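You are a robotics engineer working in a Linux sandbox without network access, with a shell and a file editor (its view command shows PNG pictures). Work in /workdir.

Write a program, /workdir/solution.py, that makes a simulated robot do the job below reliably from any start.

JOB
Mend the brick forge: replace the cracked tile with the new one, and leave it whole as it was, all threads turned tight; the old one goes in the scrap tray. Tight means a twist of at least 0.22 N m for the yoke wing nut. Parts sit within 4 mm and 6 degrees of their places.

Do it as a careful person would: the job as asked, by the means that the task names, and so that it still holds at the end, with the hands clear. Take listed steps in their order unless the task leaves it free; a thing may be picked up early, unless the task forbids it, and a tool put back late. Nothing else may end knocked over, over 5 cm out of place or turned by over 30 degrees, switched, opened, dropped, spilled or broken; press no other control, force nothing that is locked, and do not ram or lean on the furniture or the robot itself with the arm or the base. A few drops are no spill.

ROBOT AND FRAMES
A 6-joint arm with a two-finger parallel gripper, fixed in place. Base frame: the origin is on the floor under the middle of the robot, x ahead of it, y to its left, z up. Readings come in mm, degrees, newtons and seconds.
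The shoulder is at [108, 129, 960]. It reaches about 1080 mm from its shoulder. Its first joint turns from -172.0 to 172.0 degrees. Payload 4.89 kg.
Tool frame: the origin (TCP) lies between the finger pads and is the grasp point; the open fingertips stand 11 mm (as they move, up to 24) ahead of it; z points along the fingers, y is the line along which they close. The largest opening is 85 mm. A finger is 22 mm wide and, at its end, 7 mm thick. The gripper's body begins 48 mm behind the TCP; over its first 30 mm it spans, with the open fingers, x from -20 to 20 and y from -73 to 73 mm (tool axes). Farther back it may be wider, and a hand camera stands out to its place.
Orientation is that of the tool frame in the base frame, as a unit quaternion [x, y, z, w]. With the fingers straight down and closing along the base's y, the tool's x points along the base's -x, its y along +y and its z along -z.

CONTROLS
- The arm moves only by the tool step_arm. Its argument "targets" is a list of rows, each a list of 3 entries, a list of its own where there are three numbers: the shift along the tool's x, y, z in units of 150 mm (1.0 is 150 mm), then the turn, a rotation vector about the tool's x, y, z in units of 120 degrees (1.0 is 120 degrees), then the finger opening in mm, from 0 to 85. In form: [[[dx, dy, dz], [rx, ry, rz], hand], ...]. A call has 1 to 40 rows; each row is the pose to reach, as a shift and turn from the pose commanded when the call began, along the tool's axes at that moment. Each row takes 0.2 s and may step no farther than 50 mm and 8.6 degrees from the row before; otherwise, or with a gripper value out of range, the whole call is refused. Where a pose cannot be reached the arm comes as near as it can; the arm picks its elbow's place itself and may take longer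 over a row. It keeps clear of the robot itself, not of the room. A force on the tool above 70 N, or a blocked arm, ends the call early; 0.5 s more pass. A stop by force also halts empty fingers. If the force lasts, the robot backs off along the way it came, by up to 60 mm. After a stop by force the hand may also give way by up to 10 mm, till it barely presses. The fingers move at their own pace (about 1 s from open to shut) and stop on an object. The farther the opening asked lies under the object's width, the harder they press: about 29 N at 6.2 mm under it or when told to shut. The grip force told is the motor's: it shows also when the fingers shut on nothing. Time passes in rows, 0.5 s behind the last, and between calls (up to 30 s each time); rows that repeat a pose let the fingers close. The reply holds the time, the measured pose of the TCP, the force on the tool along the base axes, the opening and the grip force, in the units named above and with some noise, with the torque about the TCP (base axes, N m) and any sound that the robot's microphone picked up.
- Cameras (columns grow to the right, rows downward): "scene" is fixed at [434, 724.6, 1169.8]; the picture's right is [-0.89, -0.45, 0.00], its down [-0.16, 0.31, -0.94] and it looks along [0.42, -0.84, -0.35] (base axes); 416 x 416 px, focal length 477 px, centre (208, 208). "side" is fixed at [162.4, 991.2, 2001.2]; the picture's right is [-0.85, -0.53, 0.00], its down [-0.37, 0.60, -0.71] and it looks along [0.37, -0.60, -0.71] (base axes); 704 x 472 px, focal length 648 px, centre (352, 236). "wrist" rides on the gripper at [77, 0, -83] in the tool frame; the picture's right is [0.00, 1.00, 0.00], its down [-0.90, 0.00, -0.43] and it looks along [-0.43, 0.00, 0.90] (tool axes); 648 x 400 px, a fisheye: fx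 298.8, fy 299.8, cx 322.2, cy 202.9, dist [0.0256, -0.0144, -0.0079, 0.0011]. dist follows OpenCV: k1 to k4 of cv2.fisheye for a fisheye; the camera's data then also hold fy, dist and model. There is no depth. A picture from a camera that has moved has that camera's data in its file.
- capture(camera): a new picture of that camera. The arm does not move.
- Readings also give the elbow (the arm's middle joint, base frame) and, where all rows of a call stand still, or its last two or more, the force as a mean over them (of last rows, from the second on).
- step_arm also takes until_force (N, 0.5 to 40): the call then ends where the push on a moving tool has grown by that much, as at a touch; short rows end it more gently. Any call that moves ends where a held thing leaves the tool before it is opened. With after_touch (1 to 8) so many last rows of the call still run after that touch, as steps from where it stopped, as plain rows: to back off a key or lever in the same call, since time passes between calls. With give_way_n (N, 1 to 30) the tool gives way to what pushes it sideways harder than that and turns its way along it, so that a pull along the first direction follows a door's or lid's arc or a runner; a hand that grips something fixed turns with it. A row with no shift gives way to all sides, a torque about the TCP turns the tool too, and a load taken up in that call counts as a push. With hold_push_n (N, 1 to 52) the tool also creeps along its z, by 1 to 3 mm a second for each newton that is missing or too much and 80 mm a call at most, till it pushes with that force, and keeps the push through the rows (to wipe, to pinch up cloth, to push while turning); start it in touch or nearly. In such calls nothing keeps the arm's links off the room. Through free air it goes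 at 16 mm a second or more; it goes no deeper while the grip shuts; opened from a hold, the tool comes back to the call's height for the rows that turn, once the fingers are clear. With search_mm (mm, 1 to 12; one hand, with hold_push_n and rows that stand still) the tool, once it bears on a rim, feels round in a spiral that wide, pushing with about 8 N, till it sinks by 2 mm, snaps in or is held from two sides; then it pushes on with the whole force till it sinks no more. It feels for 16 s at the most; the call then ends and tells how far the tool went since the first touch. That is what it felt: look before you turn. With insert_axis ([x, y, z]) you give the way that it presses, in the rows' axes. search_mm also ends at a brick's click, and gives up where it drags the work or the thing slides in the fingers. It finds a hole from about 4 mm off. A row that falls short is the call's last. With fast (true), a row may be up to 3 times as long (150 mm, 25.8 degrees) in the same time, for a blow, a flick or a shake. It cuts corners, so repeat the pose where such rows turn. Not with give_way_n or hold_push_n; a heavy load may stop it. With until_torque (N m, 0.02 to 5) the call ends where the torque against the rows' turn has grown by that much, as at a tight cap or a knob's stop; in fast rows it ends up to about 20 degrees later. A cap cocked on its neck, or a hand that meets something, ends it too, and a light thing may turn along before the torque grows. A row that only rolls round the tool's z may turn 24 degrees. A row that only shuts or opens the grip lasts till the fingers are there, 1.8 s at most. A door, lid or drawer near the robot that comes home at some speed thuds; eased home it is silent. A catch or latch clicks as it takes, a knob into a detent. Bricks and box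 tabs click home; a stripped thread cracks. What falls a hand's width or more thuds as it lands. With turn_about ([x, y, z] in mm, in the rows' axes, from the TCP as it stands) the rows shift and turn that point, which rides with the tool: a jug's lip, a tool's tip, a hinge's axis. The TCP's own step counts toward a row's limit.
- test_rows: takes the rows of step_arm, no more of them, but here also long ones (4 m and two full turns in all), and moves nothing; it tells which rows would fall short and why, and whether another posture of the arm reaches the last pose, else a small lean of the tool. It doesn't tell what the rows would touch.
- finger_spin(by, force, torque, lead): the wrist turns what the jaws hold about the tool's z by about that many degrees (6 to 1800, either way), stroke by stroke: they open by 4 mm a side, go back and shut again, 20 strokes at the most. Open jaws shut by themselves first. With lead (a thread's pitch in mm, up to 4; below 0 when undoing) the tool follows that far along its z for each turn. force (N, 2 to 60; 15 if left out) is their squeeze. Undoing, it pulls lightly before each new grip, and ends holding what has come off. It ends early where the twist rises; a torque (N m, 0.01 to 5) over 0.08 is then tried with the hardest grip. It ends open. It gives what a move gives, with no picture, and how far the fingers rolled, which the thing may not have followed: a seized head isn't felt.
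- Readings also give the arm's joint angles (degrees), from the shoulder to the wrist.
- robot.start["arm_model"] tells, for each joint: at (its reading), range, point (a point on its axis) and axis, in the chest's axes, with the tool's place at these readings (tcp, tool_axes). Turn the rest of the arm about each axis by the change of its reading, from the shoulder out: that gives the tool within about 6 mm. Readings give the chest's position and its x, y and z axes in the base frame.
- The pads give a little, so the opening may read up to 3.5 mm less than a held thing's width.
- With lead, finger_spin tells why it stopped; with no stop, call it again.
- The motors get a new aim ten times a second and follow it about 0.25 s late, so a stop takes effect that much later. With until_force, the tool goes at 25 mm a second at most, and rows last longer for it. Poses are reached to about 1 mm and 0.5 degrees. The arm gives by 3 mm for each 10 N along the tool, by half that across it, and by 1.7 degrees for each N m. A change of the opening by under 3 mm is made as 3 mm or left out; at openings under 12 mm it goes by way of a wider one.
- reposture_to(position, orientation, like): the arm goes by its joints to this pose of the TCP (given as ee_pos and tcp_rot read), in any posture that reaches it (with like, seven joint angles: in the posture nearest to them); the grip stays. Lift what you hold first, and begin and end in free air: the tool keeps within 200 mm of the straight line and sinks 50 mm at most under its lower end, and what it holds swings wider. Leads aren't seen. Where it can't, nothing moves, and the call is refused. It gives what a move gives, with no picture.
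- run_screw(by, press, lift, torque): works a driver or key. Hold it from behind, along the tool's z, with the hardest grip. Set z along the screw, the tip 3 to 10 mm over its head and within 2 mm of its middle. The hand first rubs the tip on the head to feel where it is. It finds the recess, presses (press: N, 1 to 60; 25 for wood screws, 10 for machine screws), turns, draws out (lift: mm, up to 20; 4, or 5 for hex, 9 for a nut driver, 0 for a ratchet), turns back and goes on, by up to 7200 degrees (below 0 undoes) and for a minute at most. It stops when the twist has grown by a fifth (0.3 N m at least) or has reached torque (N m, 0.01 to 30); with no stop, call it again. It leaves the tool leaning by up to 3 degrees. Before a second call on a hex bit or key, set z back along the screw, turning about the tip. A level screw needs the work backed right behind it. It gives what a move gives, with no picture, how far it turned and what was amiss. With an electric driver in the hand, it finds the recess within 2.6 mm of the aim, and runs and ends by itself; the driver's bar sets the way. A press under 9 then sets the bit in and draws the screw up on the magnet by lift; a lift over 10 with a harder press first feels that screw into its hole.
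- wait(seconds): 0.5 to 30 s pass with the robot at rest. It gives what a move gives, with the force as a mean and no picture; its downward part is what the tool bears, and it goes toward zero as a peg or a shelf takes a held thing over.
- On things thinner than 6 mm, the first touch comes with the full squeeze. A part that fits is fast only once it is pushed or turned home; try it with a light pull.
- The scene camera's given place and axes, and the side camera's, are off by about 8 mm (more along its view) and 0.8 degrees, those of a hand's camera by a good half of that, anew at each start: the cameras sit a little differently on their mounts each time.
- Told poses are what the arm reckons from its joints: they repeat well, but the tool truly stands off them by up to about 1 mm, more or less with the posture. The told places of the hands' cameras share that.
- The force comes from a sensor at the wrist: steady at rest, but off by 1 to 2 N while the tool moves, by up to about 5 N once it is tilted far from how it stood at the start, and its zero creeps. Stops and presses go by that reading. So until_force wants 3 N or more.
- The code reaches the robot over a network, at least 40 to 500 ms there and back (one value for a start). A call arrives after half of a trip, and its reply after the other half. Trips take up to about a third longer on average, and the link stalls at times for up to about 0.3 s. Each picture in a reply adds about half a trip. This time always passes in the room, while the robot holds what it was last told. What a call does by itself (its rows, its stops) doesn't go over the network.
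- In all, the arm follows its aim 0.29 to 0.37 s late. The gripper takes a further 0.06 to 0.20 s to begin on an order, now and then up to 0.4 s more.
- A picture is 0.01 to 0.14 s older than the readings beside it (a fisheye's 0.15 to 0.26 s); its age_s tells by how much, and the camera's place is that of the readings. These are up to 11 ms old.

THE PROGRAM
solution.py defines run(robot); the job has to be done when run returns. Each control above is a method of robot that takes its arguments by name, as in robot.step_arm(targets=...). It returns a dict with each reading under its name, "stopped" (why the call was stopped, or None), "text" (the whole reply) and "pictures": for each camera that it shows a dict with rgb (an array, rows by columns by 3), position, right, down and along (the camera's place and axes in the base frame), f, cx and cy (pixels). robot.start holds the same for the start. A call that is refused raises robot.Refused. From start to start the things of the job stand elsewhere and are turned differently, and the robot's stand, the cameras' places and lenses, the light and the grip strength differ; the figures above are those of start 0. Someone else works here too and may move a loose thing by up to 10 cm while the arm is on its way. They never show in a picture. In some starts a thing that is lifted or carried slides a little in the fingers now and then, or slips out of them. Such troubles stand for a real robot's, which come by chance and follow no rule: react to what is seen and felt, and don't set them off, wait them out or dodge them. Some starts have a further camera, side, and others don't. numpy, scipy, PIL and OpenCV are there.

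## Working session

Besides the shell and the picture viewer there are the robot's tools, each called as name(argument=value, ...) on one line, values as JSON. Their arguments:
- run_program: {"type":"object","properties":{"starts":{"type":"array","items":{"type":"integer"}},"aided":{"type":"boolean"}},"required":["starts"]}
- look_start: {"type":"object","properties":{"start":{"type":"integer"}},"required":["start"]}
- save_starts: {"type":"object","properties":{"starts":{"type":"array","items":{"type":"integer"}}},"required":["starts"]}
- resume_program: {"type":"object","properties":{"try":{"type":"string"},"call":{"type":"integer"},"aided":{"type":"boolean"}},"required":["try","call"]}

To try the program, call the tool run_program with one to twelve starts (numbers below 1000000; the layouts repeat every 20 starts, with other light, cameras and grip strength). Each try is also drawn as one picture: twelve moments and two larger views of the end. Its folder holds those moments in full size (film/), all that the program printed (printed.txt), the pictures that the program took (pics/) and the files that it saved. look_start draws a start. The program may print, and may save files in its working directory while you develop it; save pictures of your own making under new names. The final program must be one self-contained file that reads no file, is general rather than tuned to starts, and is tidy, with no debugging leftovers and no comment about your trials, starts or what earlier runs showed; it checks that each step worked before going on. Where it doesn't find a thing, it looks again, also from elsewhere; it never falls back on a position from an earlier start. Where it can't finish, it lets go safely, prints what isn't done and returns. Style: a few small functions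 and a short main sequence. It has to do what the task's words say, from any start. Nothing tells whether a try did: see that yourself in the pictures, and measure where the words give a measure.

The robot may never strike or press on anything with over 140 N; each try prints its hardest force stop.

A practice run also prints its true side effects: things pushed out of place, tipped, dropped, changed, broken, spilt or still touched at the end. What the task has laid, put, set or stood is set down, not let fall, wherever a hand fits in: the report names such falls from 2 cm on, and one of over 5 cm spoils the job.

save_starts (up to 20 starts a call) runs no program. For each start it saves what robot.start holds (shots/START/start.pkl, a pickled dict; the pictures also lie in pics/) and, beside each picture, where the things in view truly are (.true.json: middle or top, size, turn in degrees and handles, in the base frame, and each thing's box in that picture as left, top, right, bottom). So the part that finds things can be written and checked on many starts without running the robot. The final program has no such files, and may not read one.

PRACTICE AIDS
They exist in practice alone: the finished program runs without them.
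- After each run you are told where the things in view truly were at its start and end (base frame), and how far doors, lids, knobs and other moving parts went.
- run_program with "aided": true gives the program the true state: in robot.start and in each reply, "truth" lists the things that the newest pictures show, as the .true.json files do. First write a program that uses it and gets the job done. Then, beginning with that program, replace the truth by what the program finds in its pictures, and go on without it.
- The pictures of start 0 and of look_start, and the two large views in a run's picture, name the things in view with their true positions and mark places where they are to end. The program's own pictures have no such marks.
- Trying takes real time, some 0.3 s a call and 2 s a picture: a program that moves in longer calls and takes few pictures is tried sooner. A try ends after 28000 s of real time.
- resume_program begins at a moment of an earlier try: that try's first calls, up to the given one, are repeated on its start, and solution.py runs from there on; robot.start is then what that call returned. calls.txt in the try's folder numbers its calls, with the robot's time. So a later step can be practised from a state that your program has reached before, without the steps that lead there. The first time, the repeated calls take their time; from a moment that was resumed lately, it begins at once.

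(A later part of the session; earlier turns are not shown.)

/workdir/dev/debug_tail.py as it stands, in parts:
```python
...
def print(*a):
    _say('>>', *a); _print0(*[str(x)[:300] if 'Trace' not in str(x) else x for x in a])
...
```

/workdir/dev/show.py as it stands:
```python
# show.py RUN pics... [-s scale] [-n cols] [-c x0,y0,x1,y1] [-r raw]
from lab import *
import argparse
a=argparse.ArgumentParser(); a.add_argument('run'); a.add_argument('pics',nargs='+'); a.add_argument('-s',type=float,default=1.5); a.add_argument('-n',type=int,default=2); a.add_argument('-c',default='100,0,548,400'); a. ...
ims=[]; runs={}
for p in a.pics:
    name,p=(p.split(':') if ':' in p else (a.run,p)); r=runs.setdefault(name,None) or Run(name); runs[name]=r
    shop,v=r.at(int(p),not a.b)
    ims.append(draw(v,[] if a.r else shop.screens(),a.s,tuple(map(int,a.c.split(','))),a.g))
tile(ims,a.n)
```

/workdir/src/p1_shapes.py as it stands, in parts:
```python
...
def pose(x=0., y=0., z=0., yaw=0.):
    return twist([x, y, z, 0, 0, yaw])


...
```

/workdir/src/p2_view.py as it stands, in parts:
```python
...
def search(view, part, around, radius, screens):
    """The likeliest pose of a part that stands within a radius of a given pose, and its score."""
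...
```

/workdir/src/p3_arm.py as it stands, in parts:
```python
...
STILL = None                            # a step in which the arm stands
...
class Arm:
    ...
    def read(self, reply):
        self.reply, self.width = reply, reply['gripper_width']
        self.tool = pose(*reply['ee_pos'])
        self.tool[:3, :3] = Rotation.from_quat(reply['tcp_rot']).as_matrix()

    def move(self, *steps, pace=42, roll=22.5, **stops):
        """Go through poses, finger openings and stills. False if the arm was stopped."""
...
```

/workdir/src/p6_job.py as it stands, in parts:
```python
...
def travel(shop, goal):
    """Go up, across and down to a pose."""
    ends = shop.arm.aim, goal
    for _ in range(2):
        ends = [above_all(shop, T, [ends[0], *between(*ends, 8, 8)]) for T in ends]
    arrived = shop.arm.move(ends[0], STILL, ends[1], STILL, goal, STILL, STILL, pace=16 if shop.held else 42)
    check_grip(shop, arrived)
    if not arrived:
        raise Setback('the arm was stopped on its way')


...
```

run_program(starts=[60,61,62,63,64,65,66,67,68,69,72,73], aided=true)

```text
start 60: the program ran to its end; ended at 846 s after 382 calls; force stops 0; side effects: none; picture: runs/019_start60/film.png
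truly, at the start (base frame, mm): brick forge frame middle [807.0, 39.0, 818.0], turned -67.0 degrees; new tile middle [720.0, 271.0, 750.0], turned -66.0 degrees; stepped wall brick middle [838.0, 10.0, 806.0], turned -67.0 degrees; stepped wall brick middle [807.0, 82.0, 806.0], turned 113.0 degrees; roof brick middle [823.0, 46.0, 876.0], turned -67.0 degrees; clamp yoke middle [823.0, 46.0, 879.0], turned -67.0 degrees; gas burner tube middle [823.0, 46.0, 935.0], turned -67.0 degrees; yoke wing nut middle [791.0, 120.0, 886.0], turned -67.0 degrees; yoke wing nut middle [854.0, -28.0, 886.0], turned -67.0 degrees; cracked tile middle [823.0, 46.0, 776.0], turned -67.0 degrees; scrap tray top [810.0, -185.0, 744.0], turned -90.0 degrees
truly, at the end (base frame, mm): brick forge frame middle [806.0, 39.0, 818.0], turned -67.0 degrees; new tile middle [823.0, 46.0, 776.0], turned -66.0 degrees; stepped wall brick middle [838.0, 10.0, 806.0], turned -67.0 degrees; stepped wall brick middle [807.0, 82.0, 806.0], turned 113.0 degrees; back brick middle [840.0, 272.0, 793.0], turned -17.0 degrees; roof brick middle [903.0, 245.0, 770.0], turned -90.0 degrees; clamp yoke middle [647.0, 70.0, 749.0], turned 90.0 degrees; gas burner tube middle [717.0, 157.0, 821.0], turned -90.0 degrees; yoke wing nut middle [783.0, 222.0, 751.0], turned 1.0 degrees; yoke wing nut middle [671.0, 327.0, 751.0], turned 0.0 degrees; cracked tile middle [811.0, -185.0, 754.0], turned -90.0 degrees; scrap tray top [810.0, -185.0, 744.0], turned -90.0 degrees
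Trying again: the burner is not in the fingers.
Trying again: the left wall is not in the fingers.
Trying again: the back brick is not in the fingers.
Stopped: the back brick was not found. Not done: install the back brick, install the roof, install the yoke, install the left wing nut, install the right wing nut, clamp the yoke, install the burner

start 61: the program ran to its end; ended at 123 s after 35 calls; force stops 0; side effects: none; picture: runs/019_start61/film.png
truly, at the start (base frame, mm): brick forge frame middle [858.0, 47.0, 818.0], turned -90.0 degrees; new tile middle [893.0, 220.0, 750.0], turned -67.0 degrees; stepped wall brick middle [875.0, 8.0, 806.0], turned -90.0 degrees; stepped wall brick middle [876.0, 86.0, 806.0], turned 90.0 degrees; roof brick middle [876.0, 47.0, 876.0], turned -90.0 degrees; clamp yoke middle [876.0, 47.0, 879.0], turned -90.0 degrees; gas burner tube middle [875.0, 47.0, 935.0], turned -90.0 degrees; yoke wing nut middle [876.0, 127.0, 886.0], turned -90.0 degrees; yoke wing nut middle [875.0, -33.0, 886.0], turned -90.0 degrees; cracked tile middle [876.0, 47.0, 776.0], turned -90.0 degrees; scrap tray top [860.0, -185.0, 744.0], turned -90.0 degrees
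truly, at the end (base frame, mm): brick forge frame middle [858.0, 47.0, 818.0], turned -90.0 degrees; new tile middle [893.0, 220.0, 750.0], turned -67.0 degrees; stepped wall brick middle [875.0, 8.0, 806.0], turned -90.0 degrees; stepped wall brick middle [876.0, 86.0, 806.0], turned 90.0 degrees; roof brick middle [876.0, 47.0, 876.0], turned -90.0 degrees; clamp yoke middle [876.0, 47.0, 879.0], turned -90.0 degrees; gas burner tube middle [709.0, 457.0, 762.0], turned 18.0 degrees; yoke wing nut middle [876.0, 127.0, 886.0], turned -90.0 degrees; yoke wing nut middle [875.0, -33.0, 886.0], turned -90.0 degrees; cracked tile middle [876.0, 47.0, 776.0], turned -90.0 degrees; scrap tray top [860.0, -185.0, 744.0], turned -90.0 degrees
Trying again: the burner is not in the fingers.
Stopped: the burner was not found. Not done: remove the burner, remove the right wing nut, remove the left wing nut, remove the yoke, remove the roof, remove the back brick, remove the right wall, remove the left wall, remove the cracked tile, install the new tile, install the left wall, install the right wall, install the back brick, install

start 62: the program ran to its end; ended at 1420 s after 636 calls; force stops 0; side effects: none; picture: runs/019_start62/film.png
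truly, at the start (base frame, mm): brick forge frame middle [729.0, -10.0, 818.0], turned -122.0 degrees; new tile middle [779.0, 224.0, 750.0], turned -6.0 degrees; stepped wall brick middle [724.0, -52.0, 806.0], turned -122.0 degrees; stepped wall brick middle [765.0, 14.0, 806.0], turned 58.0 degrees; back brick middle [795.0, -50.0, 815.0], turned -122.0 degrees; roof brick middle [744.0, -19.0, 876.0], turned -122.0 degrees; clamp yoke middle [744.0, -19.0, 879.0], turned -122.0 degrees; gas burner tube middle [744.0, -19.0, 935.0], turned -122.0 degrees; yoke wing nut middle [786.0, 49.0, 886.0], turned -122.0 degrees; yoke wing nut middle [702.0, -87.0, 886.0], turned -122.0 degrees; cracked tile middle [744.0, -19.0, 776.0], turned -122.0 degrees; scrap tray top [810.0, -235.0, 744.0], turned -90.0 degrees; brass wire brush middle [724.0, 365.0, 746.0], turned -180.0 degrees; coarse slip stone middle [665.0, 455.0, 746.0], turned 0.0 degrees; fine bench stone middle [710.0, 455.0, 761.0], turned -90.0 degrees
truly, at the end (base frame, mm): brick forge frame middle [729.0, -10.0, 818.0], turned -122.0 degrees; new tile middle [745.0, -19.0, 776.0], turned -121.0 degrees; stepped wall brick middle [723.0, -52.0, 806.0], turned -121.0 degrees; stepped wall brick middle [764.0, 15.0, 806.0], turned 59.0 degrees; roof brick middle [745.0, -19.0, 876.0], turned -122.0 degrees; clamp yoke middle [744.0, -19.0, 879.0], turned -121.0 degrees; gas burner tube middle [744.0, -19.0, 935.0], turned -121.0 degrees; yoke wing nut middle [786.0, 49.0, 886.0], turned -25.0 degrees; yoke wing nut middle [702.0, -87.0, 886.0], turned 36.0 degrees; cracked tile middle [810.0, -236.0, 754.0], turned -90.0 degrees; scrap tray top [810.0, -235.0, 744.0], turned -90.0 degrees
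Trying again: the yoke is not in the fingers.
Trying again: the right wing nut is not in the fingers.
The forge is mended.

start 63: the program ran to its end; ended at 505 s after 183 calls; force stops 0; side effects: none; picture: runs/019_start63/film.png
truly, at the start (base frame, mm): brick forge frame middle [793.0, -20.0, 818.0], turned -76.0 degrees; new tile middle [761.0, 174.0, 750.0], turned -98.0 degrees; stepped wall brick middle [819.0, -53.0, 806.0], turned -76.0 degrees; stepped wall brick middle [801.0, 22.0, 806.0], turned 104.0 degrees; roof brick middle [810.0, -15.0, 876.0], turned -76.0 degrees; clamp yoke middle [810.0, -15.0, 879.0], turned -76.0 degrees; gas burner tube middle [810.0, -15.0, 935.0], turned -76.0 degrees; yoke wing nut middle [791.0, 62.0, 886.0], turned -76.0 degrees; yoke wing nut middle [829.0, -93.0, 886.0], turned -76.0 degrees; cracked tile middle [810.0, -15.0, 776.0], turned -76.0 degrees; scrap tray top [810.0, -285.0, 744.0], turned -90.0 degrees
truly, at the end (base frame, mm): brick forge frame middle [793.0, -20.0, 818.0], turned -77.0 degrees; new tile middle [761.0, 174.0, 750.0], turned -98.0 degrees; stepped wall brick middle [819.0, -53.0, 806.0], turned -77.0 degrees; stepped wall brick middle [801.0, 22.0, 806.0], turned 103.0 degrees; roof brick middle [810.0, -15.0, 876.0], turned -77.0 degrees; clamp yoke middle [770.0, -39.0, 893.0], turned -69.0 degrees; gas burner tube middle [875.0, -135.0, 821.0], turned -105.0 degrees; yoke wing nut middle [675.0, -231.0, 751.0], turned 0.0 degrees; yoke wing nut middle [808.0, 240.0, 751.0], turned 0.0 degrees; cracked tile middle [810.0, -15.0, 776.0], turned -77.0 degrees; scrap tray top [810.0, -285.0, 744.0], turned -90.0 degrees
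Trying again: the yoke is not in the fingers.
Stopped: the yoke was not found. Not done: remove the yoke, remove the roof, remove the back brick, remove the right wall, remove the left wall, remove the cracked tile, install the new tile, install the left wall, install the right wall, install the back brick, install the roof, install the yoke, install the left wing nut, install the right

start 64: the program ran to its end; ended at 1489 s after 646 calls; force stops 0; side effects: none; picture: runs/019_start64/film.png
truly, at the start (base frame, mm): brick forge frame middle [798.0, 31.0, 818.0], turned -90.0 degrees; new tile middle [876.0, 285.0, 750.0], turned -22.0 degrees; stepped wall brick middle [815.0, -8.0, 806.0], turned -90.0 degrees; stepped wall brick middle [815.0, 70.0, 806.0], turned 90.0 degrees; roof brick middle [815.0, 31.0, 876.0], turned -90.0 degrees; clamp yoke middle [815.0, 31.0, 879.0], turned -90.0 degrees; gas burner tube middle [815.0, 31.0, 935.0], turned -90.0 degrees; yoke wing nut middle [816.0, 111.0, 886.0], turned -90.0 degrees; yoke wing nut middle [815.0, -49.0, 886.0], turned -90.0 degrees; cracked tile middle [815.0, 31.0, 776.0], turned -90.0 degrees; scrap tray top [760.0, -185.0, 744.0], turned -90.0 degrees
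truly, at the end (base frame, mm): brick forge frame middle [797.0, 31.0, 818.0], turned -90.0 degrees; new tile middle [815.0, 31.0, 776.0], turned -90.0 degrees; stepped wall brick middle [814.0, -8.0, 806.0], turned -90.0 degrees; stepped wall brick middle [814.0, 70.0, 806.0], turned 90.0 degrees; roof brick middle [816.0, 31.0, 876.0], turned -90.0 degrees; clamp yoke middle [815.0, 30.0, 879.0], turned -90.0 degrees; gas burner tube middle [815.0, 31.0, 935.0], turned -90.0 degrees; yoke wing nut middle [815.0, 111.0, 886.0], turned -174.0 degrees; yoke wing nut middle [815.0, -49.0, 886.0], turned -112.0 degrees; cracked tile middle [761.0, -186.0, 754.0], turned -90.0 degrees; scrap tray top [760.0, -185.0, 744.0], turned -90.0 degrees; scrap tray middle [760.0, -185.0, 755.0], turned -90.0 degrees
Trying again: the cracked tile is not in the fingers.
Trying again: the left wall is not in the fingers.
Trying again: the left wall is not in the fingers.
Trying again: the roof is not in the fingers.
The forge is mended.

start 65: the program ran to its end; ended at 721 s after 290 calls; force stops 0; side effects: none; picture: runs/019_start65/film.png
truly, at the start (base frame, mm): brick forge frame middle [770.0, 145.0, 818.0], turned -69.0 degrees; new tile middle [767.0, 402.0, 750.0], turned 135.0 degrees; stepped wall brick middle [800.0, 115.0, 806.0], turned -69.0 degrees; stepped wall brick middle [772.0, 188.0, 806.0], turned 111.0 degrees; roof brick middle [786.0, 151.0, 876.0], turned -69.0 degrees; clamp yoke middle [786.0, 151.0, 879.0], turned -69.0 degrees; gas burner tube middle [786.0, 151.0, 935.0], turned -69.0 degrees; yoke wing nut middle [758.0, 226.0, 886.0], turned -69.0 degrees; yoke wing nut middle [815.0, 77.0, 886.0], turned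 -69.0 degrees; cracked tile middle [786.0, 151.0, 776.0], turned -69.0 degrees; scrap tray top [710.0, -85.0, 744.0], turned -90.0 degrees; scrap tray middle [710.0, -85.0, 755.0], turned -90.0 degrees
truly, at the end (base frame, mm): brick forge frame middle [770.0, 145.0, 818.0], turned -69.0 degrees; new tile middle [767.0, 402.0, 750.0], turned 135.0 degrees; stepped wall brick middle [874.0, 366.0, 780.0], turned -45.0 degrees; stepped wall brick middle [885.0, -51.0, 756.0], turned -179.0 degrees; back brick middle [657.0, 407.0, 769.0], turned 0.0 degrees; roof brick middle [626.0, 279.0, 770.0], turned -60.0 degrees; clamp yoke middle [594.0, 88.0, 749.0], turned -60.0 degrees; gas burner tube middle [562.0, -1.0, 821.0], turned -84.0 degrees; yoke wing nut middle [698.0, 23.0, 751.0], turned 77.0 degrees; yoke wing nut middle [586.0, 367.0, 751.0], turned 0.0 degrees; cracked tile middle [786.0, 151.0, 776.0], turned -69.0 degrees; scrap tray top [710.0, -85.0, 744.0], turned -90.0 degrees; scrap tray middle [710.0, -85.0, 755.0], turned -90.0 degrees
Trying again: the burner is not in the fingers.
Trying again: the right wing nut is not in the fingers.
Trying again: the roof is not in the fingers.
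Trying again: the left wall is not in the fingers.
Stopped: the left wall was not found. Not done: remove the left wall, remove the cracked tile, install the new tile, install the left wall, install the right wall, install the back brick, install the roof, install the yoke, install the left wing nut, install the right wing nut, clamp the yoke, install the burner

start 66: the program ran to its end; ended at 514 s after 183 calls; force stops 0; side effects: none; picture: runs/019_start66/film.png
truly, at the start (base frame, mm): brick forge frame middle [775.0, 109.0, 818.0], turned -87.0 degrees; new tile middle [884.0, 330.0, 750.0], turned 74.0 degrees; stepped wall brick middle [794.0, 70.0, 806.0], turned -87.0 degrees; stepped wall brick middle [791.0, 148.0, 806.0], turned 93.0 degrees; roof brick middle [793.0, 109.0, 876.0], turned -87.0 degrees; clamp yoke middle [793.0, 109.0, 879.0], turned -87.0 degrees; gas burner tube middle [793.0, 109.0, 935.0], turned -87.0 degrees; yoke wing nut middle [789.0, 189.0, 886.0], turned -87.0 degrees; yoke wing nut middle [796.0, 29.0, 886.0], turned -87.0 degrees; cracked tile middle [793.0, 109.0, 776.0], turned -87.0 degrees; scrap tray top [810.0, -135.0, 744.0], turned -90.0 degrees
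truly, at the end (base frame, mm): brick forge frame middle [775.0, 109.0, 818.0], turned -87.0 degrees; new tile middle [884.0, 330.0, 750.0], turned 74.0 degrees; stepped wall brick middle [794.0, 70.0, 806.0], turned -87.0 degrees; stepped wall brick middle [791.0, 148.0, 806.0], turned 93.0 degrees; roof brick middle [793.0, 107.0, 876.0], turned -86.0 degrees; clamp yoke middle [746.0, 199.0, 826.0], turned -114.0 degrees; gas burner tube middle [929.0, 21.0, 821.0], turned -90.0 degrees; yoke wing nut middle [656.0, 206.0, 751.0], turned -15.0 degrees; yoke wing nut middle [673.0, -162.0, 751.0], turned -29.0 degrees; cracked tile middle [792.0, 109.0, 776.0], turned -87.0 degrees; scrap tray top [810.0, -135.0, 744.0], turned -90.0 degrees; scrap tray middle [810.0, -135.0, 755.0], turned -90.0 degrees
Trying again: the yoke is not in the fingers.
Stopped: the yoke was not found. Not done: remove the yoke, remove the roof, remove the back brick, remove the right wall, remove the left wall, remove the cracked tile, install the new tile, install the left wall, install the right wall, install the back brick, install the roof, install the yoke, install the left wing nut, install the right

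start 67: the program ran to its end; ended at 744 s after 307 calls; force stops 0; side effects: none; picture: runs/019_start67/film.png
truly, at the start (base frame, mm): brick forge frame middle [720.0, 1.0, 818.0], turned -101.0 degrees; new tile middle [697.0, 280.0, 750.0], turned -56.0 degrees; stepped wall brick middle [730.0, -41.0, 806.0], turned -101.0 degrees; stepped wall brick middle [745.0, 36.0, 806.0], turned 79.0 degrees; roof brick middle [738.0, -2.0, 876.0], turned -101.0 degrees; clamp yoke middle [738.0, -2.0, 879.0], turned -101.0 degrees; gas burner tube middle [737.0, -2.0, 935.0], turned -101.0 degrees; yoke wing nut middle [753.0, 76.0, 886.0], turned -101.0 degrees; yoke wing nut middle [723.0, -81.0, 886.0], turned -101.0 degrees; cracked tile middle [738.0, -2.0, 776.0], turned -101.0 degrees; scrap tray top [660.0, -185.0, 744.0], turned -90.0 degrees; scrap tray middle [660.0, -185.0, 755.0], turned -90.0 degrees; fire extinguisher middle [749.0, -475.0, 859.0], turned 180.0 degrees
truly, at the end (base frame, mm): brick forge frame middle [720.0, 1.0, 818.0], turned -101.0 degrees; new tile middle [737.0, 16.0, 782.0], turned -97.0 degrees; stepped wall brick middle [514.0, -138.0, 780.0], turned 180.0 degrees; stepped wall brick middle [546.0, -18.0, 780.0], turned 45.0 degrees; back brick middle [816.0, 133.0, 769.0], turned 0.0 degrees; roof brick middle [577.0, 134.0, 770.0], turned -45.0 degrees; clamp yoke middle [778.0, 213.0, 749.0], turned 45.0 degrees; gas burner tube middle [809.0, -163.0, 821.0], turned -90.0 degrees; yoke wing nut middle [522.0, 214.0, 751.0], turned 1.0 degrees; yoke wing nut middle [569.0, 253.0, 751.0], turned 0.0 degrees; cracked tile middle [661.0, -186.0, 754.0], turned -90.0 degrees; scrap tray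 top [660.0, -185.0, 744.0], turned -90.0 degrees; scrap tray middle [660.0, -185.0, 755.0], turned -90.0 degrees
Trying again: the new tile is not in the fingers.
Trying again: the fingers met something on their way to the new tile.
Trying again: the fingers met something on their way to the new tile.
Trying again: the fingers met something on their way to the new tile.
Trying again: the fingers met something on their way to the new tile.
Stopped: could not install the new tile. Not done: install the new tile, install the left wall, install the right wall, install the back brick, install the roof, install the yoke, install the left wing nut, install the right wing nut, clamp the yoke, install the burner

start 68: the program ran to its end; ended at 111 s after 35 calls; force stops 0; side effects: none; picture: runs/019_start68/film.png
truly, at the start (base frame, mm): brick forge frame middle [773.0, -40.0, 818.0], turned -96.0 degrees; new tile middle [772.0, 208.0, 750.0], turned -25.0 degrees; stepped wall brick middle [786.0, -81.0, 806.0], turned -96.0 degrees; stepped wall brick middle [794.0, -3.0, 806.0], turned 84.0 degrees; roof brick middle [790.0, -42.0, 876.0], turned -96.0 degrees; clamp yoke middle [790.0, -42.0, 879.0], turned -96.0 degrees; gas burner tube middle [790.0, -42.0, 935.0], turned -96.0 degrees; yoke wing nut middle [799.0, 37.0, 886.0], turned -96.0 degrees; yoke wing nut middle [781.0, -122.0, 886.0], turned -96.0 degrees; cracked tile middle [790.0, -42.0, 776.0], turned -96.0 degrees; scrap tray top [760.0, -235.0, 744.0], turned -90.0 degrees
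truly, at the end (base frame, mm): brick forge frame middle [773.0, -40.0, 818.0], turned -96.0 degrees; new tile middle [772.0, 208.0, 750.0], turned -25.0 degrees; stepped wall brick middle [786.0, -81.0, 806.0], turned -96.0 degrees; stepped wall brick middle [794.0, -3.0, 806.0], turned 84.0 degrees; roof brick middle [790.0, -42.0, 876.0], turned -96.0 degrees; clamp yoke middle [790.0, -42.0, 879.0], turned -96.0 degrees; gas burner tube middle [751.0, 58.0, 812.0], turned 123.0 degrees; yoke wing nut middle [799.0, 37.0, 886.0], turned -96.0 degrees; yoke wing nut middle [781.0, -122.0, 886.0], turned -96.0 degrees; cracked tile middle [790.0, -42.0, 776.0], turned -96.0 degrees; scrap tray top [760.0, -235.0, 744.0], turned -90.0 degrees
Trying again: the burner is not in the fingers.
Stopped: the burner was not found. Not done: remove the burner, remove the right wing nut, remove the left wing nut, remove the yoke, remove the roof, remove the back brick, remove the right wall, remove the left wall, remove the cracked tile, install the new tile, install the left wall, install the right wall, install the back brick, install

start 69: the program ran to its end; ended at 737 s after 302 calls; force stops 0; side effects: none; picture: runs/019_start69/film.png
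truly, at the start (base frame, mm): brick forge frame middle [799.0, 133.0, 818.0], turned -90.0 degrees; new tile middle [820.0, 392.0, 750.0], turned -173.0 degrees; stepped wall brick middle [817.0, 94.0, 806.0], turned -90.0 degrees; stepped wall brick middle [817.0, 172.0, 806.0], turned 90.0 degrees; roof brick middle [817.0, 133.0, 876.0], turned -90.0 degrees; clamp yoke middle [817.0, 133.0, 879.0], turned -90.0 degrees; gas burner tube middle [817.0, 133.0, 935.0], turned -90.0 degrees; yoke wing nut middle [817.0, 213.0, 886.0], turned -90.0 degrees; yoke wing nut middle [817.0, 53.0, 886.0], turned -90.0 degrees; cracked tile middle [817.0, 133.0, 776.0], turned -90.0 degrees; scrap tray top [760.0, -85.0, 744.0], turned -90.0 degrees; scrap tray middle [760.0, -85.0, 755.0], turned -90.0 degrees
truly, at the end (base frame, mm): brick forge frame middle [799.0, 133.0, 818.0], turned -90.0 degrees; new tile middle [820.0, 393.0, 750.0], turned -173.0 degrees; stepped wall brick middle [618.0, -91.0, 780.0], turned 180.0 degrees; stepped wall brick middle [671.0, 413.0, 780.0], turned 105.0 degrees; back brick middle [689.0, 30.0, 769.0], turned 105.0 degrees; roof brick middle [698.0, 308.0, 770.0], turned -75.0 degrees; clamp yoke middle [617.0, 109.0, 749.0], turned 90.0 degrees; gas burner tube middle [880.0, 277.0, 821.0], turned -90.0 degrees; yoke wing nut middle [905.0, -99.0, 751.0], turned 31.0 degrees; yoke wing nut middle [593.0, 253.0, 751.0], turned 75.0 degrees; cracked tile middle [761.0, -85.0, 754.0], turned -90.0 degrees; scrap tray top [760.0, -85.0, 744.0], turned -90.0 degrees; scrap tray middle [760.0, -85.0, 755.0], turned -90.0 degrees
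Trying again: the roof is not in the fingers.
Trying again: the back brick is not in the fingers.
Stopped: the rows must be a list of 1 to 40 entries. Not done: install the new tile, install the left wall, install the right wall, install the back brick, install the roof, install the yoke, install the left wing nut, install the right wing nut, clamp the yoke, install the burner

start 72: the program ran to its end; ended at 1637 s after 643 calls; force stops 0; side effects: none; picture: runs/019_start72/film.png
truly, at the start (base frame, mm): brick forge frame middle [783.0, 142.0, 818.0], turned -70.0 degrees; new tile middle [844.0, 351.0, 750.0], turned 66.0 degrees; stepped wall brick middle [813.0, 112.0, 806.0], turned -70.0 degrees; stepped wall brick middle [785.0, 185.0, 806.0], turned 110.0 degrees; roof brick middle [799.0, 148.0, 876.0], turned -70.0 degrees; clamp yoke middle [799.0, 148.0, 879.0], turned -70.0 degrees; gas burner tube middle [799.0, 148.0, 935.0], turned -70.0 degrees; yoke wing nut middle [771.0, 223.0, 886.0], turned -70.0 degrees; yoke wing nut middle [827.0, 73.0, 886.0], turned -70.0 degrees; cracked tile middle [799.0, 148.0, 776.0], turned -70.0 degrees; scrap tray top [810.0, -135.0, 744.0], turned -90.0 degrees; scrap tray middle [810.0, -135.0, 755.0], turned -90.0 degrees
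truly, at the end (base frame, mm): brick forge frame middle [782.0, 142.0, 818.0], turned -70.0 degrees; new tile middle [799.0, 148.0, 776.0], turned 110.0 degrees; stepped wall brick middle [812.0, 111.0, 806.0], turned -70.0 degrees; stepped wall brick middle [784.0, 185.0, 806.0], turned 110.0 degrees; roof brick middle [799.0, 149.0, 876.0], turned -70.0 degrees; clamp yoke middle [799.0, 148.0, 879.0], turned -70.0 degrees; gas burner tube middle [800.0, 148.0, 935.0], turned -70.0 degrees; yoke wing nut middle [771.0, 223.0, 886.0], turned -150.0 degrees; yoke wing nut middle [826.0, 73.0, 886.0], turned -91.0 degrees; cracked tile middle [811.0, -135.0, 754.0], turned -90.0 degrees; scrap tray top [810.0, -135.0, 744.0], turned -90.0 degrees; scrap tray middle [810.0, -135.0, 755.0], turned -90.0 degrees
Trying again: the new tile is not in the fingers.
Trying again: the left wall is not in the fingers.
Trying again: the burner is not in the fingers.
The forge is mended.

start 73: the program ran to its end; ended at 507 s after 183 calls; force stops 0; side effects: none; picture: runs/019_start73/film.png
truly, at the start (base frame, mm): brick forge frame middle [827.0, 37.0, 818.0], turned -86.0 degrees; new tile middle [934.0, 261.0, 750.0], turned 116.0 degrees; stepped wall brick middle [847.0, -1.0, 806.0], turned -86.0 degrees; stepped wall brick middle [842.0, 77.0, 806.0], turned 94.0 degrees; roof brick middle [844.0, 38.0, 876.0], turned -86.0 degrees; clamp yoke middle [844.0, 38.0, 879.0], turned -86.0 degrees; gas burner tube middle [844.0, 38.0, 935.0], turned -86.0 degrees; yoke wing nut middle [839.0, 118.0, 886.0], turned -86.0 degrees; yoke wing nut middle [850.0, -42.0, 886.0], turned -86.0 degrees; cracked tile middle [844.0, 38.0, 776.0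], turned -86.0 degrees; scrap tray top [860.0, -185.0, 744.0], turned -90.0 degrees
truly, at the end (base frame, mm): brick forge frame middle [827.0, 37.0, 818.0], turned -86.0 degrees; new tile middle [934.0, 261.0, 750.0], turned 116.0 degrees; stepped wall brick middle [847.0, -1.0, 806.0], turned -86.0 degrees; stepped wall brick middle [842.0, 77.0, 806.0], turned 94.0 degrees; roof brick middle [845.0, 35.0, 876.0], turned -85.0 degrees; clamp yoke middle [791.0, 154.0, 815.0], turned -98.0 degrees; gas burner tube middle [723.0, -202.0, 821.0], turned -90.0 degrees; yoke wing nut middle [933.0, 181.0, 751.0], turned 1.0 degrees; yoke wing nut middle [685.0, 110.0, 751.0], turned 75.0 degrees; cracked tile middle [844.0, 38.0, 776.0], turned -86.0 degrees; scrap tray top [860.0, -185.0, 744.0], turned -90.0 degrees
Trying again: the yoke is not in the fingers.
Stopped: the yoke was not found. Not done: remove the yoke, remove the roof, remove the back brick, remove the right wall, remove the left wall, remove the cracked tile, install the new tile, install the left wall, install the right wall, install the back brick, install the roof, install the yoke, install the left wing nut, install the right
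```

```bash
cd /workdir && grep -h INJECT runs/019_*/trace.txt | cut -c1-100; python3 - <<'E'
import re,glob
for d in sorted(glob.glob('runs/01[678]_*')):
    out=[]; 
    for l in open(d+'/trace.txt'):
        m=re.search(r'hover ([a-z ]+) \[.*hold\[(.*)\]',l) or None
        if 'hover' in l: name=re.search(r'hover ([a-z ]+)',l).group(1).split()[-1]
        m=re.search(r'hold\[(.*)\]',l)
        if m:
            v=[float(x) for x in m.group(1).split()]
            if abs(v[2])>2.5 or abs(v[0])>3: out.append(f'{name}:{v[0]:.0f},{v[2]:.0f}')
        m=re.search(r'lower (\S+)',l)
        if m and abs(float(m.group(1)))>2: out.append(f'LOW-{name}:{m.group(1)}')
        if 'not in the f' in l: out.append('OUT-'+l.split(' is not')[0].split()[-1])
    print(d[5:],' '.join(out[:14]))
E
```

```text
[80s c20 p7] INJECT burner 22 26 [719.  158.9 830. ]
[695s c294 p41] INJECT left wall 37 41 [806.5  83.  805.5]
[812s c367 p53] INJECT back brick 13 34 [843.7 237.2 873.6]
[88s c20 p7] INJECT burner 36 40 [700.2 382.7 830.6]
[445s c168 p16] INJECT yoke 31 35 [ 647.6 -202.4  829.3]
[1054s c460 p67] INJECT right wing nut 22 43 [673.7  88.  923.1]
[472s c168 p16] INJECT yoke 4 27 [777.6 -70.1 934. ]
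[628s c248 p31] INJECT cracked tile 32 36 [ 760.5 -184.9  833.9]
[719s c294 p41] INJECT left wall 1 26 [653.7 -31.7 807. ]
[861s c369 p57] INJECT roof 3 39 [751.8 286.8 843.2]
[74s c20 p7] INJECT burner 2 33 [759.4 134.1 934.4]
[548s c213 p24] INJECT roof 17 31 [626.  279.  923.6]
[688s c275 p36] INJECT left wall 36 40 [858.4 -41.  829.1]
[664s c265 p35] INJECT new tile 28 43 [737.3  -2.7 923.7]
[78s c20 p7] INJECT burner 4 42 [763.2  13.  934. ]
[481s c184 p19] INJECT roof 8 32 [774.1 195.4 924.2]
[550s c214 p25] INJECT back brick 30 34 [689.3  28.6 830.2]
[718s c265 p35] INJECT new tile 1 39 [843.5 350.6 812. ]
[785s c294 p41] INJECT left wall 25 29 [784.3 185.7 805.7]
[1588s c621 p76] INJECT burner 3 30 [911.8  35.1 841.4]
[472s c168 p16] INJECT yoke 8 35 [784.2 149.9 935.4]Traceback (most recent call last):
  File "<stdin>", line 6, in <module>
AttributeError: 'NoneType' object has no attribute 'group'
```

```bash
cd /workdir && cat > dev/slides.py <<'E'
import re,glob,sys
for d in sorted(glob.glob('/workdir/runs/'+sys.argv[1])):
    out=[]; name=''
    for l in open(d+'/trace.txt'):
        m=re.search(r'\] hover ([a-z ]+)',l)
        if m: name=m.group(1).split()[-1]
        m=re.search(r'hold\[(.*)\]',l)
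        if m:
            v=[float(x) for x in m.group(1).split()]
            if abs(v[2])>2.5 or abs(v[0])>3: out.append(f'{name}:{v[0]:.0f},{v[2]:.0f}')
        m=re.search(r' lower (\S+)',l)
        if m and abs(float(m.group(1)))>2: out.append(f'LOW-{name}:{m.group(1)}')
        if 'not in the f' in l: out.append('OUT-'+l.split(' is not')[0].split()[-1])
    print(d.split('/')[-1],' '.join(out[:14]))
E
python3 dev/slides.py '01[6789]_*'
```

```text
016_start1 LOW-roof:29.9
016_start11 wall:0,4 LOW-tile:6.9 LOW-tile:6.8 LOW-tile:6.5 LOW-tile:7.3 LOW-tile:20.7 OUT-tile
016_start15 LOW-brick:9.1 brick:-0,3 LOW-brick:10.3 brick:0,4 LOW-brick:9.6 brick:0,4 LOW-brick:12.2 brick:0,4 LOW-brick:11.9 brick:-0,4 LOW-brick:17.2
016_start16 LOW-nut:47.1 LOW-nut:47.4 LOW-nut:47.4 LOW-nut:48.2 LOW-nut:48.2 LOW-nut:48.3 LOW-nut:48.4
016_start18 nut:-1,3 LOW-nut:-2.6 LOW-brick:60.8 LOW-brick:60.6 LOW-brick:60.8 brick:-0,4 LOW-brick:61.8 brick:-1,4 LOW-brick:61.1 brick:-1,4 LOW-brick:61.1 brick:-1,4 brick:-1,3 LOW-brick:61.2
016_start19 LOW-roof:9.8 LOW-roof:13.5 LOW-roof:57.6 LOW-roof:33.7
016_start2 LOW-nut:13.2
016_start20 LOW-roof:26.1 LOW-roof:28.0 LOW-roof:27.7 LOW-roof:50.8 LOW-roof:52.9 LOW-roof:61.5 LOW-roof:63.6
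016_start6 LOW-brick:48.8
016_start7 LOW-nut:4.9 brick:-2,6 LOW-brick:2.2 LOW-brick:2.3 LOW-brick:63.5 brick:-1,3 LOW-brick:61.9 brick:-1,3 LOW-brick:2.4 brick:-1,4 LOW-brick:62.0 brick:-1,4 LOW-brick:2.2 brick:-2,3
016_start8 LOW-tile:3.3 nut:2,3 LOW-nut:3.2 LOW-nut:13.4
016_start9 LOW-tile:5.9
017_start15 nut:-0,4 OUT-roof nut:1,4
017_start19 OUT-burner OUT-tile LOW-nut:13.1
017_start21 LOW-nut:13.5
017_start23 brick:-4,2 tile:0,7 nut:-0,8 LOW-nut:9.3
017_start25 
017_start30 
017_start32 LOW-nut:13.2
017_start33 
017_start34 brick:-1,7 OUT-yoke burner:-3,1
017_start36 brick:-3,1 LOW-nut:13.8
017_start37 
017_start40 
018_start30 
018_start42 LOW-brick:60.0 LOW-brick:59.8
018_start43 LOW-brick:6.7 brick:-1,8 OUT-yoke
018_start44 wall:-2,5 LOW-wall:-4.7 LOW-brick:59.8 LOW-brick:59.6 LOW-brick:59.7
018_start45 OUT-yoke
018_start46 nut:0,4 yoke:-0,4 nut:0,5 LOW-nut:16.1
018_start47 LOW-tile:5.3
018_start48 OUT-tile OUT-yoke LOW-nut:16.8 burner:-1,5
018_start49 wall:-2,4 LOW-wall:-3.9 LOW-wall:7.2 nut:-0,11 LOW-nut:-10.2
018_start51 roof:-0,3 wall:-4,5 LOW-tile:5.3 tile:-0,5 roof:0,15
018_start58 
018_start59 wall:-2,4 LOW-wall:-2.4 LOW-nut:13.6 LOW-nut:13.3
019_start60 OUT-burner wall:-1,4 LOW-wall:-3.0 OUT-wall wall:-2,-7 LOW-wall:19.4 LOW-wall:19.0 LOW-wall:19.1 OUT-brick
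019_start61 OUT-burner
019_start62 OUT-yoke LOW-brick:59.1 LOW-brick:59.2 OUT-nut
019_start63 OUT-yoke
019_start64 OUT-tile tile:0,-3 OUT-wall OUT-wall OUT-roof
019_start65 OUT-burner OUT-nut OUT-roof OUT-wall
019_start66 OUT-yoke
019_start67 OUT-tile
019_start68 OUT-burner
019_start69 OUT-roof OUT-brick
019_start72 brick:-1,7 OUT-tile tile:0,6 OUT-wall wall:-2,-6 OUT-burner
019_start73 OUT-yoke
```

```bash
cd /workdir/dev && for s in 60 63 66 67 73; do grep -A3 INJECT ../runs/019_start$s/trace.txt | tail -4 | cut -c1-160; done; python3 show.py 019_start60 54 019_start63:17 019_start66:17 019_start67:37 019_start73:17 019_start68:8 -n 3 -s 0.95 -r
```

```text
[812s c367 p53] INJECT back brick 13 34 [843.7 237.2 873.6]
[816s c369 p53] >> Trying again: the back brick is not in the fingers.
[820s c372 p54] see back brick NO brick:0.36 brick:0.28 brick:0.49 brick:0.31 moved[0. 0. 0. 0.]
[824s c374 p55] see back brick NO brick:0.33 brick:0.56 moved[0. 0. 0. 0.]
[472s c168 p16] INJECT yoke 4 27 [777.6 -70.1 934. ]
[476s c170 p16] >> Trying again: the yoke is not in the fingers.
[480s c173 p17] see yoke NO yoke:0.12 yoke:0.22 yoke:0.27 yoke:0.15 yoke:0.16 yoke:0.15 moved[-0. -0.  0. -0.]
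[485s c175 p18] see yoke NO yoke:0.38 yoke:0.16 yoke:0.18 yoke:0.17 moved[-0. -0.  0. -0.]
[664s c265 p35] INJECT new tile 28 43 [737.3  -2.7 923.7]
[668s c267 p35] >> Trying again: the new tile is not in the fingers.
[672s c270 p36] see new tile tile:0.00 tile:0.59 tile:0.61 tile:0.56 moved[-3.6 19.8 26.2  1.9]
[676s c272 p37] see new tile NO tile:0.56 tile:0.54 tile:0.56 tile:0.54 tile:0.56 tile:0.57 tile:0.56 moved[ 0. -0.  0. -0.]
[472s c168 p16] INJECT yoke 8 35 [784.2 149.9 935.4]
[477s c170 p16] >> Trying again: the yoke is not in the fingers.
[481s c173 p17] see yoke NO yoke:0.14 yoke:0.15 yoke:0.29 yoke:0.29 moved[ 0.  0.  0. -0.]
[485s c175 p18] see yoke NO yoke:0.18 yoke:0.16 yoke:0.28 yoke:0.12 moved[ 0.  0.  0. -0.]
```

View /tmp/a.png

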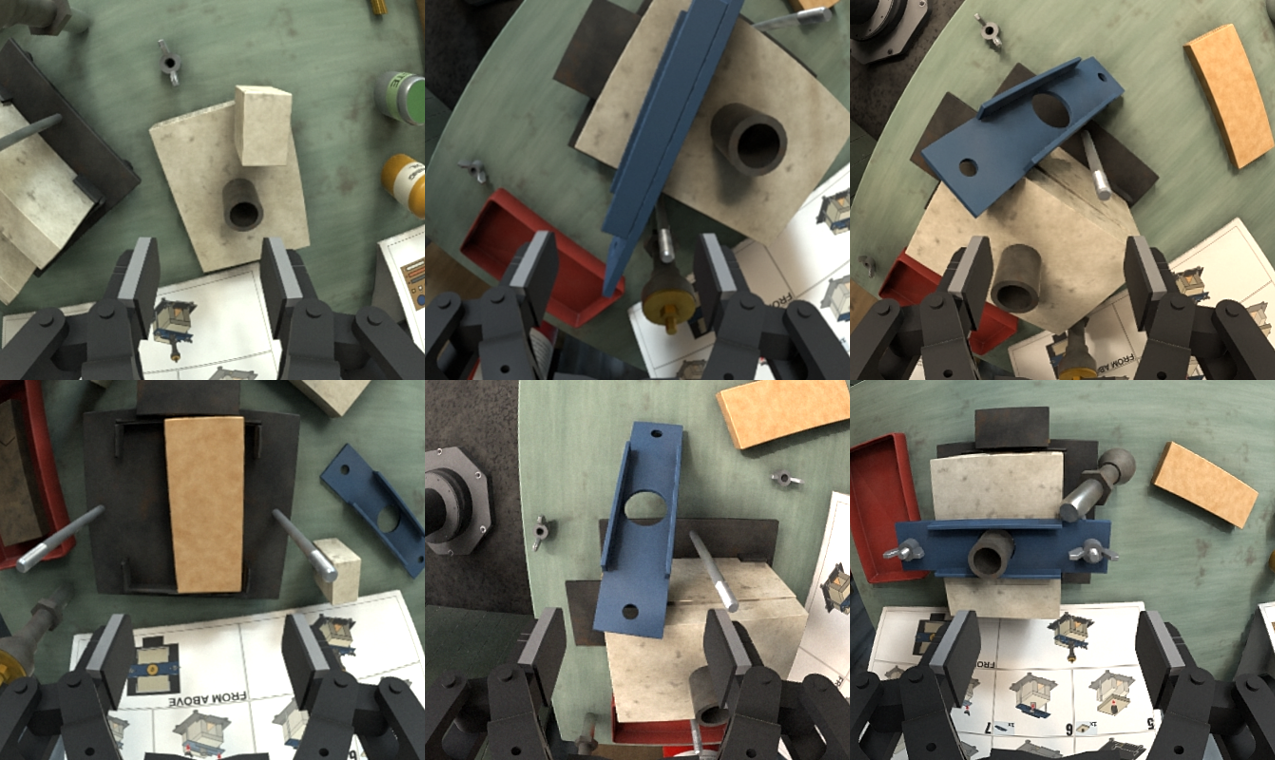

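```bash
cd /workdir && python3 - <<'E'
p='src/p6_job.py'; s=open(p).read()
s=s.replace('''    arrived = shop.arm.move(ends[0], STILL, ends[1], STILL, goal, STILL, STILL, pace=16 if shop.held else 42)
''','''    arrived = shop.arm.move(ends[0], pace=16 if shop.held else 42) and shop.arm.move(ends[1], STILL, goal, STILL, STILL)
''').replace('"""Go up, across and down to a pose."""','"""Go up (gently with a load), across and down to a pose."""')
open(p,'w').write(s)
E
cat dev/t29.py; for r in 018_start42 018_start44 019_start62; do grep -n "hover back" -A2 runs/$r/trace.txt | sed -E 's/\[[0-9. ]{12,}\] hold/ hold/' | tail -n +5 | cut -c1-130; done
```

```text
from lab import *
import re
for d in sorted(glob.glob('/workdir/runs/01[56]_*')):
    R=Run(d.split('/')[-1]); tr=open(R.dir+'/trace.txt').read().split('\n')
    for i,line in enumerate(tr):
        m=re.search(r'c(\d+) p(\d+)\] hover back brick',line)
        if m and 'frame' in tr[i+1] and 'lower' in tr[i+2]:
            p=int(m[2]); c=int(re.search(r' c(\d+) ',tr[i+2])[1]); miss=float(re.search(r'lower (\S+)',tr[i+2])[1])
            shop,v=R.at(p); b=shop.held; hold,s=in_hand(v,b,in_hand(v,b,shop.hold,shop.screens(b))[0],shop.screens(b)); shop.hold=hold
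            before=[w.pose for w in shop.stack[1:3]]; f0=shop.frame.pose
            follow_frame(shop,v); mids=[]; ss=[]
            for w in shop.stack[1:3]:
                T,sc=refine(v,w,w.pose,shop.screens(w)); mids.append(T@inv(w.seat)@b.seat); ss.append(sc)
            calls=R.L['calls']; k=int(m[1])+1
            stop=[cc for cc in calls[k:c] if cc[0]=='move' and cc[2]][0]
            at=stop[4]@hold if miss>30 else calls[k-1][4]@hold if calls[k-1][0]=='move' else calls[k][4]@hold
            yf=untwist(inv(shop.frame.pose@b.seat)@at); yw=untwist(inv(level(np.mean(mids,0)))@at)
            old=untwist(inv(level(np.mean([shop.frame.pose@inv(f0)@T@inv(w.seat)@b.seat for T,w in zip(before,shop.stack[1:3])],0)))@at)
            print(R.s,p,'OK ' if miss<30 else 'hit',f'frame y{yf[1]:.1f} walls y{yw[1]:.1f} yaw{yw[5]:.1f} oldwalls y{old[1]:.1f} pitch {untwist(hold@b.grip)[4]:.1f} gap {47.4+untwist(inv(mids[1])@mids[0])[1]:.1f} flip {yaw_of(b.seat):.0f}')
62:[764s c317 p48] hover back brick [92.] hold[-0.8 -0.4 -0.2 -0.4  0.3  0.6]
63-[764s c317 p48]   frame:0.66[-0.   0.1  0.   0.3]
64-[772s c322 p48]   lower 60.0 off[-0.4  0.3 60.   0.3] F[0.3 0.3 0.5]
65:[776s c325 p49] hover back brick  hold[-0.7 -0.5 -0.2 -0.6  0.3  0.6]
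66-[776s c325 p49]   frame:0.73[-0.1  0.2  0.  -0. ]
67-[784s c330 p49]   lower 59.8 off[-0.2 -0.1 59.8 -0.3] F[ 0.3 -0.1  1.1]
68:[788s c333 p50] hover back brick [96.] hold[-0.6 -0.5 -0.3 -0.5  0.4  0.5]
69-[788s c333 p50]   frame:0.69[0.  0.1 0.  0. ]
70-[796s c336 p50]   lower 0.2 off[0.2 0.2 0.2 0.4] F[0.3 0.5 0.7]
62:[776s c321 p48] hover back brick [92.] hold[-0.8 -0.5 -0.3  0.1  1.2 -1.2]
63-[776s c321 p48]   frame:0.81[ 0.2  0.8  0.  -0.2]
64-[784s c326 p48]   lower 59.8 off[-0.8 -0.5 59.8 -0.1] F[-0.4  0.3  1.8]
65:[788s c329 p49] hover back brick  hold[-0.9 -0.8 -0.1 -0.   1.4 -0.4]
66-[788s c329 p49]   frame:0.86[-0.5  0.1  0.  -0.1]
67-[796s c334 p49]   lower 59.6 off[ 0.2  0.2 59.6 -0.1] F[-0.6  0.2  1.4]
68:[800s c337 p50] hover back brick [92.] hold[-1.  -0.9 -0.  -0.1  1.4 -0.3]
69-[800s c337 p50]   frame:0.85[0.3 0.  0.  0.2]
70-[808s c342 p50]   lower 59.7 off[-0.6 -0.1 59.7  0. ] F[-0.4 -0.3  1.2]
71:[812s c345 p51] hover back brick [94.] hold[-1.  -0.9  0.1 -0.1  1.4 -0.3]
72-[812s c345 p51]   frame:0.86[-0.1  0.1  0.  -0.1]
73-[820s c348 p51]   lower 0.3 off[ 1.   0.3  0.3 -0.3] F[-0.8  0.2  1.5]
66:[781s c331 p50] hover back brick [96.] hold[ 0.   0.3  0.3  0.1 -0.2  1.1]
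67-[781s c331 p50]   frame:0.80[-0.3 -0.2  0.   0. ]
68-[788s c336 p50]   lower 59.1 off[ 0.7  0.3 59.1  0.1] F[-0.1 -0.6  0.9]
69:[791s c339 p51] hover back brick [97.] hold[ 0.1  0.5  0.3  0.  -0.3  0.6]
70-[791s c339 p51]   frame:0.67[0.3 0.1 0.  0.1]
71-[798s c344 p51]   lower 59.2 off[-0.3 -0.1 59.2 -0.1] F[ 0.1 -0.9  1.3]
72:[802s c347 p52] hover back brick [95.] hold[ 0.   0.6  0.3  0.  -0.2  0.4]
73-[802s c347 p52]   frame:0.69[-0.3 -0.3  0.  -0. ]
74-[809s c350 p52]   lower -0.4 off[-0.4 -0.  -0.4  0.2] F[ 0.2 -1.2  1. ]
```

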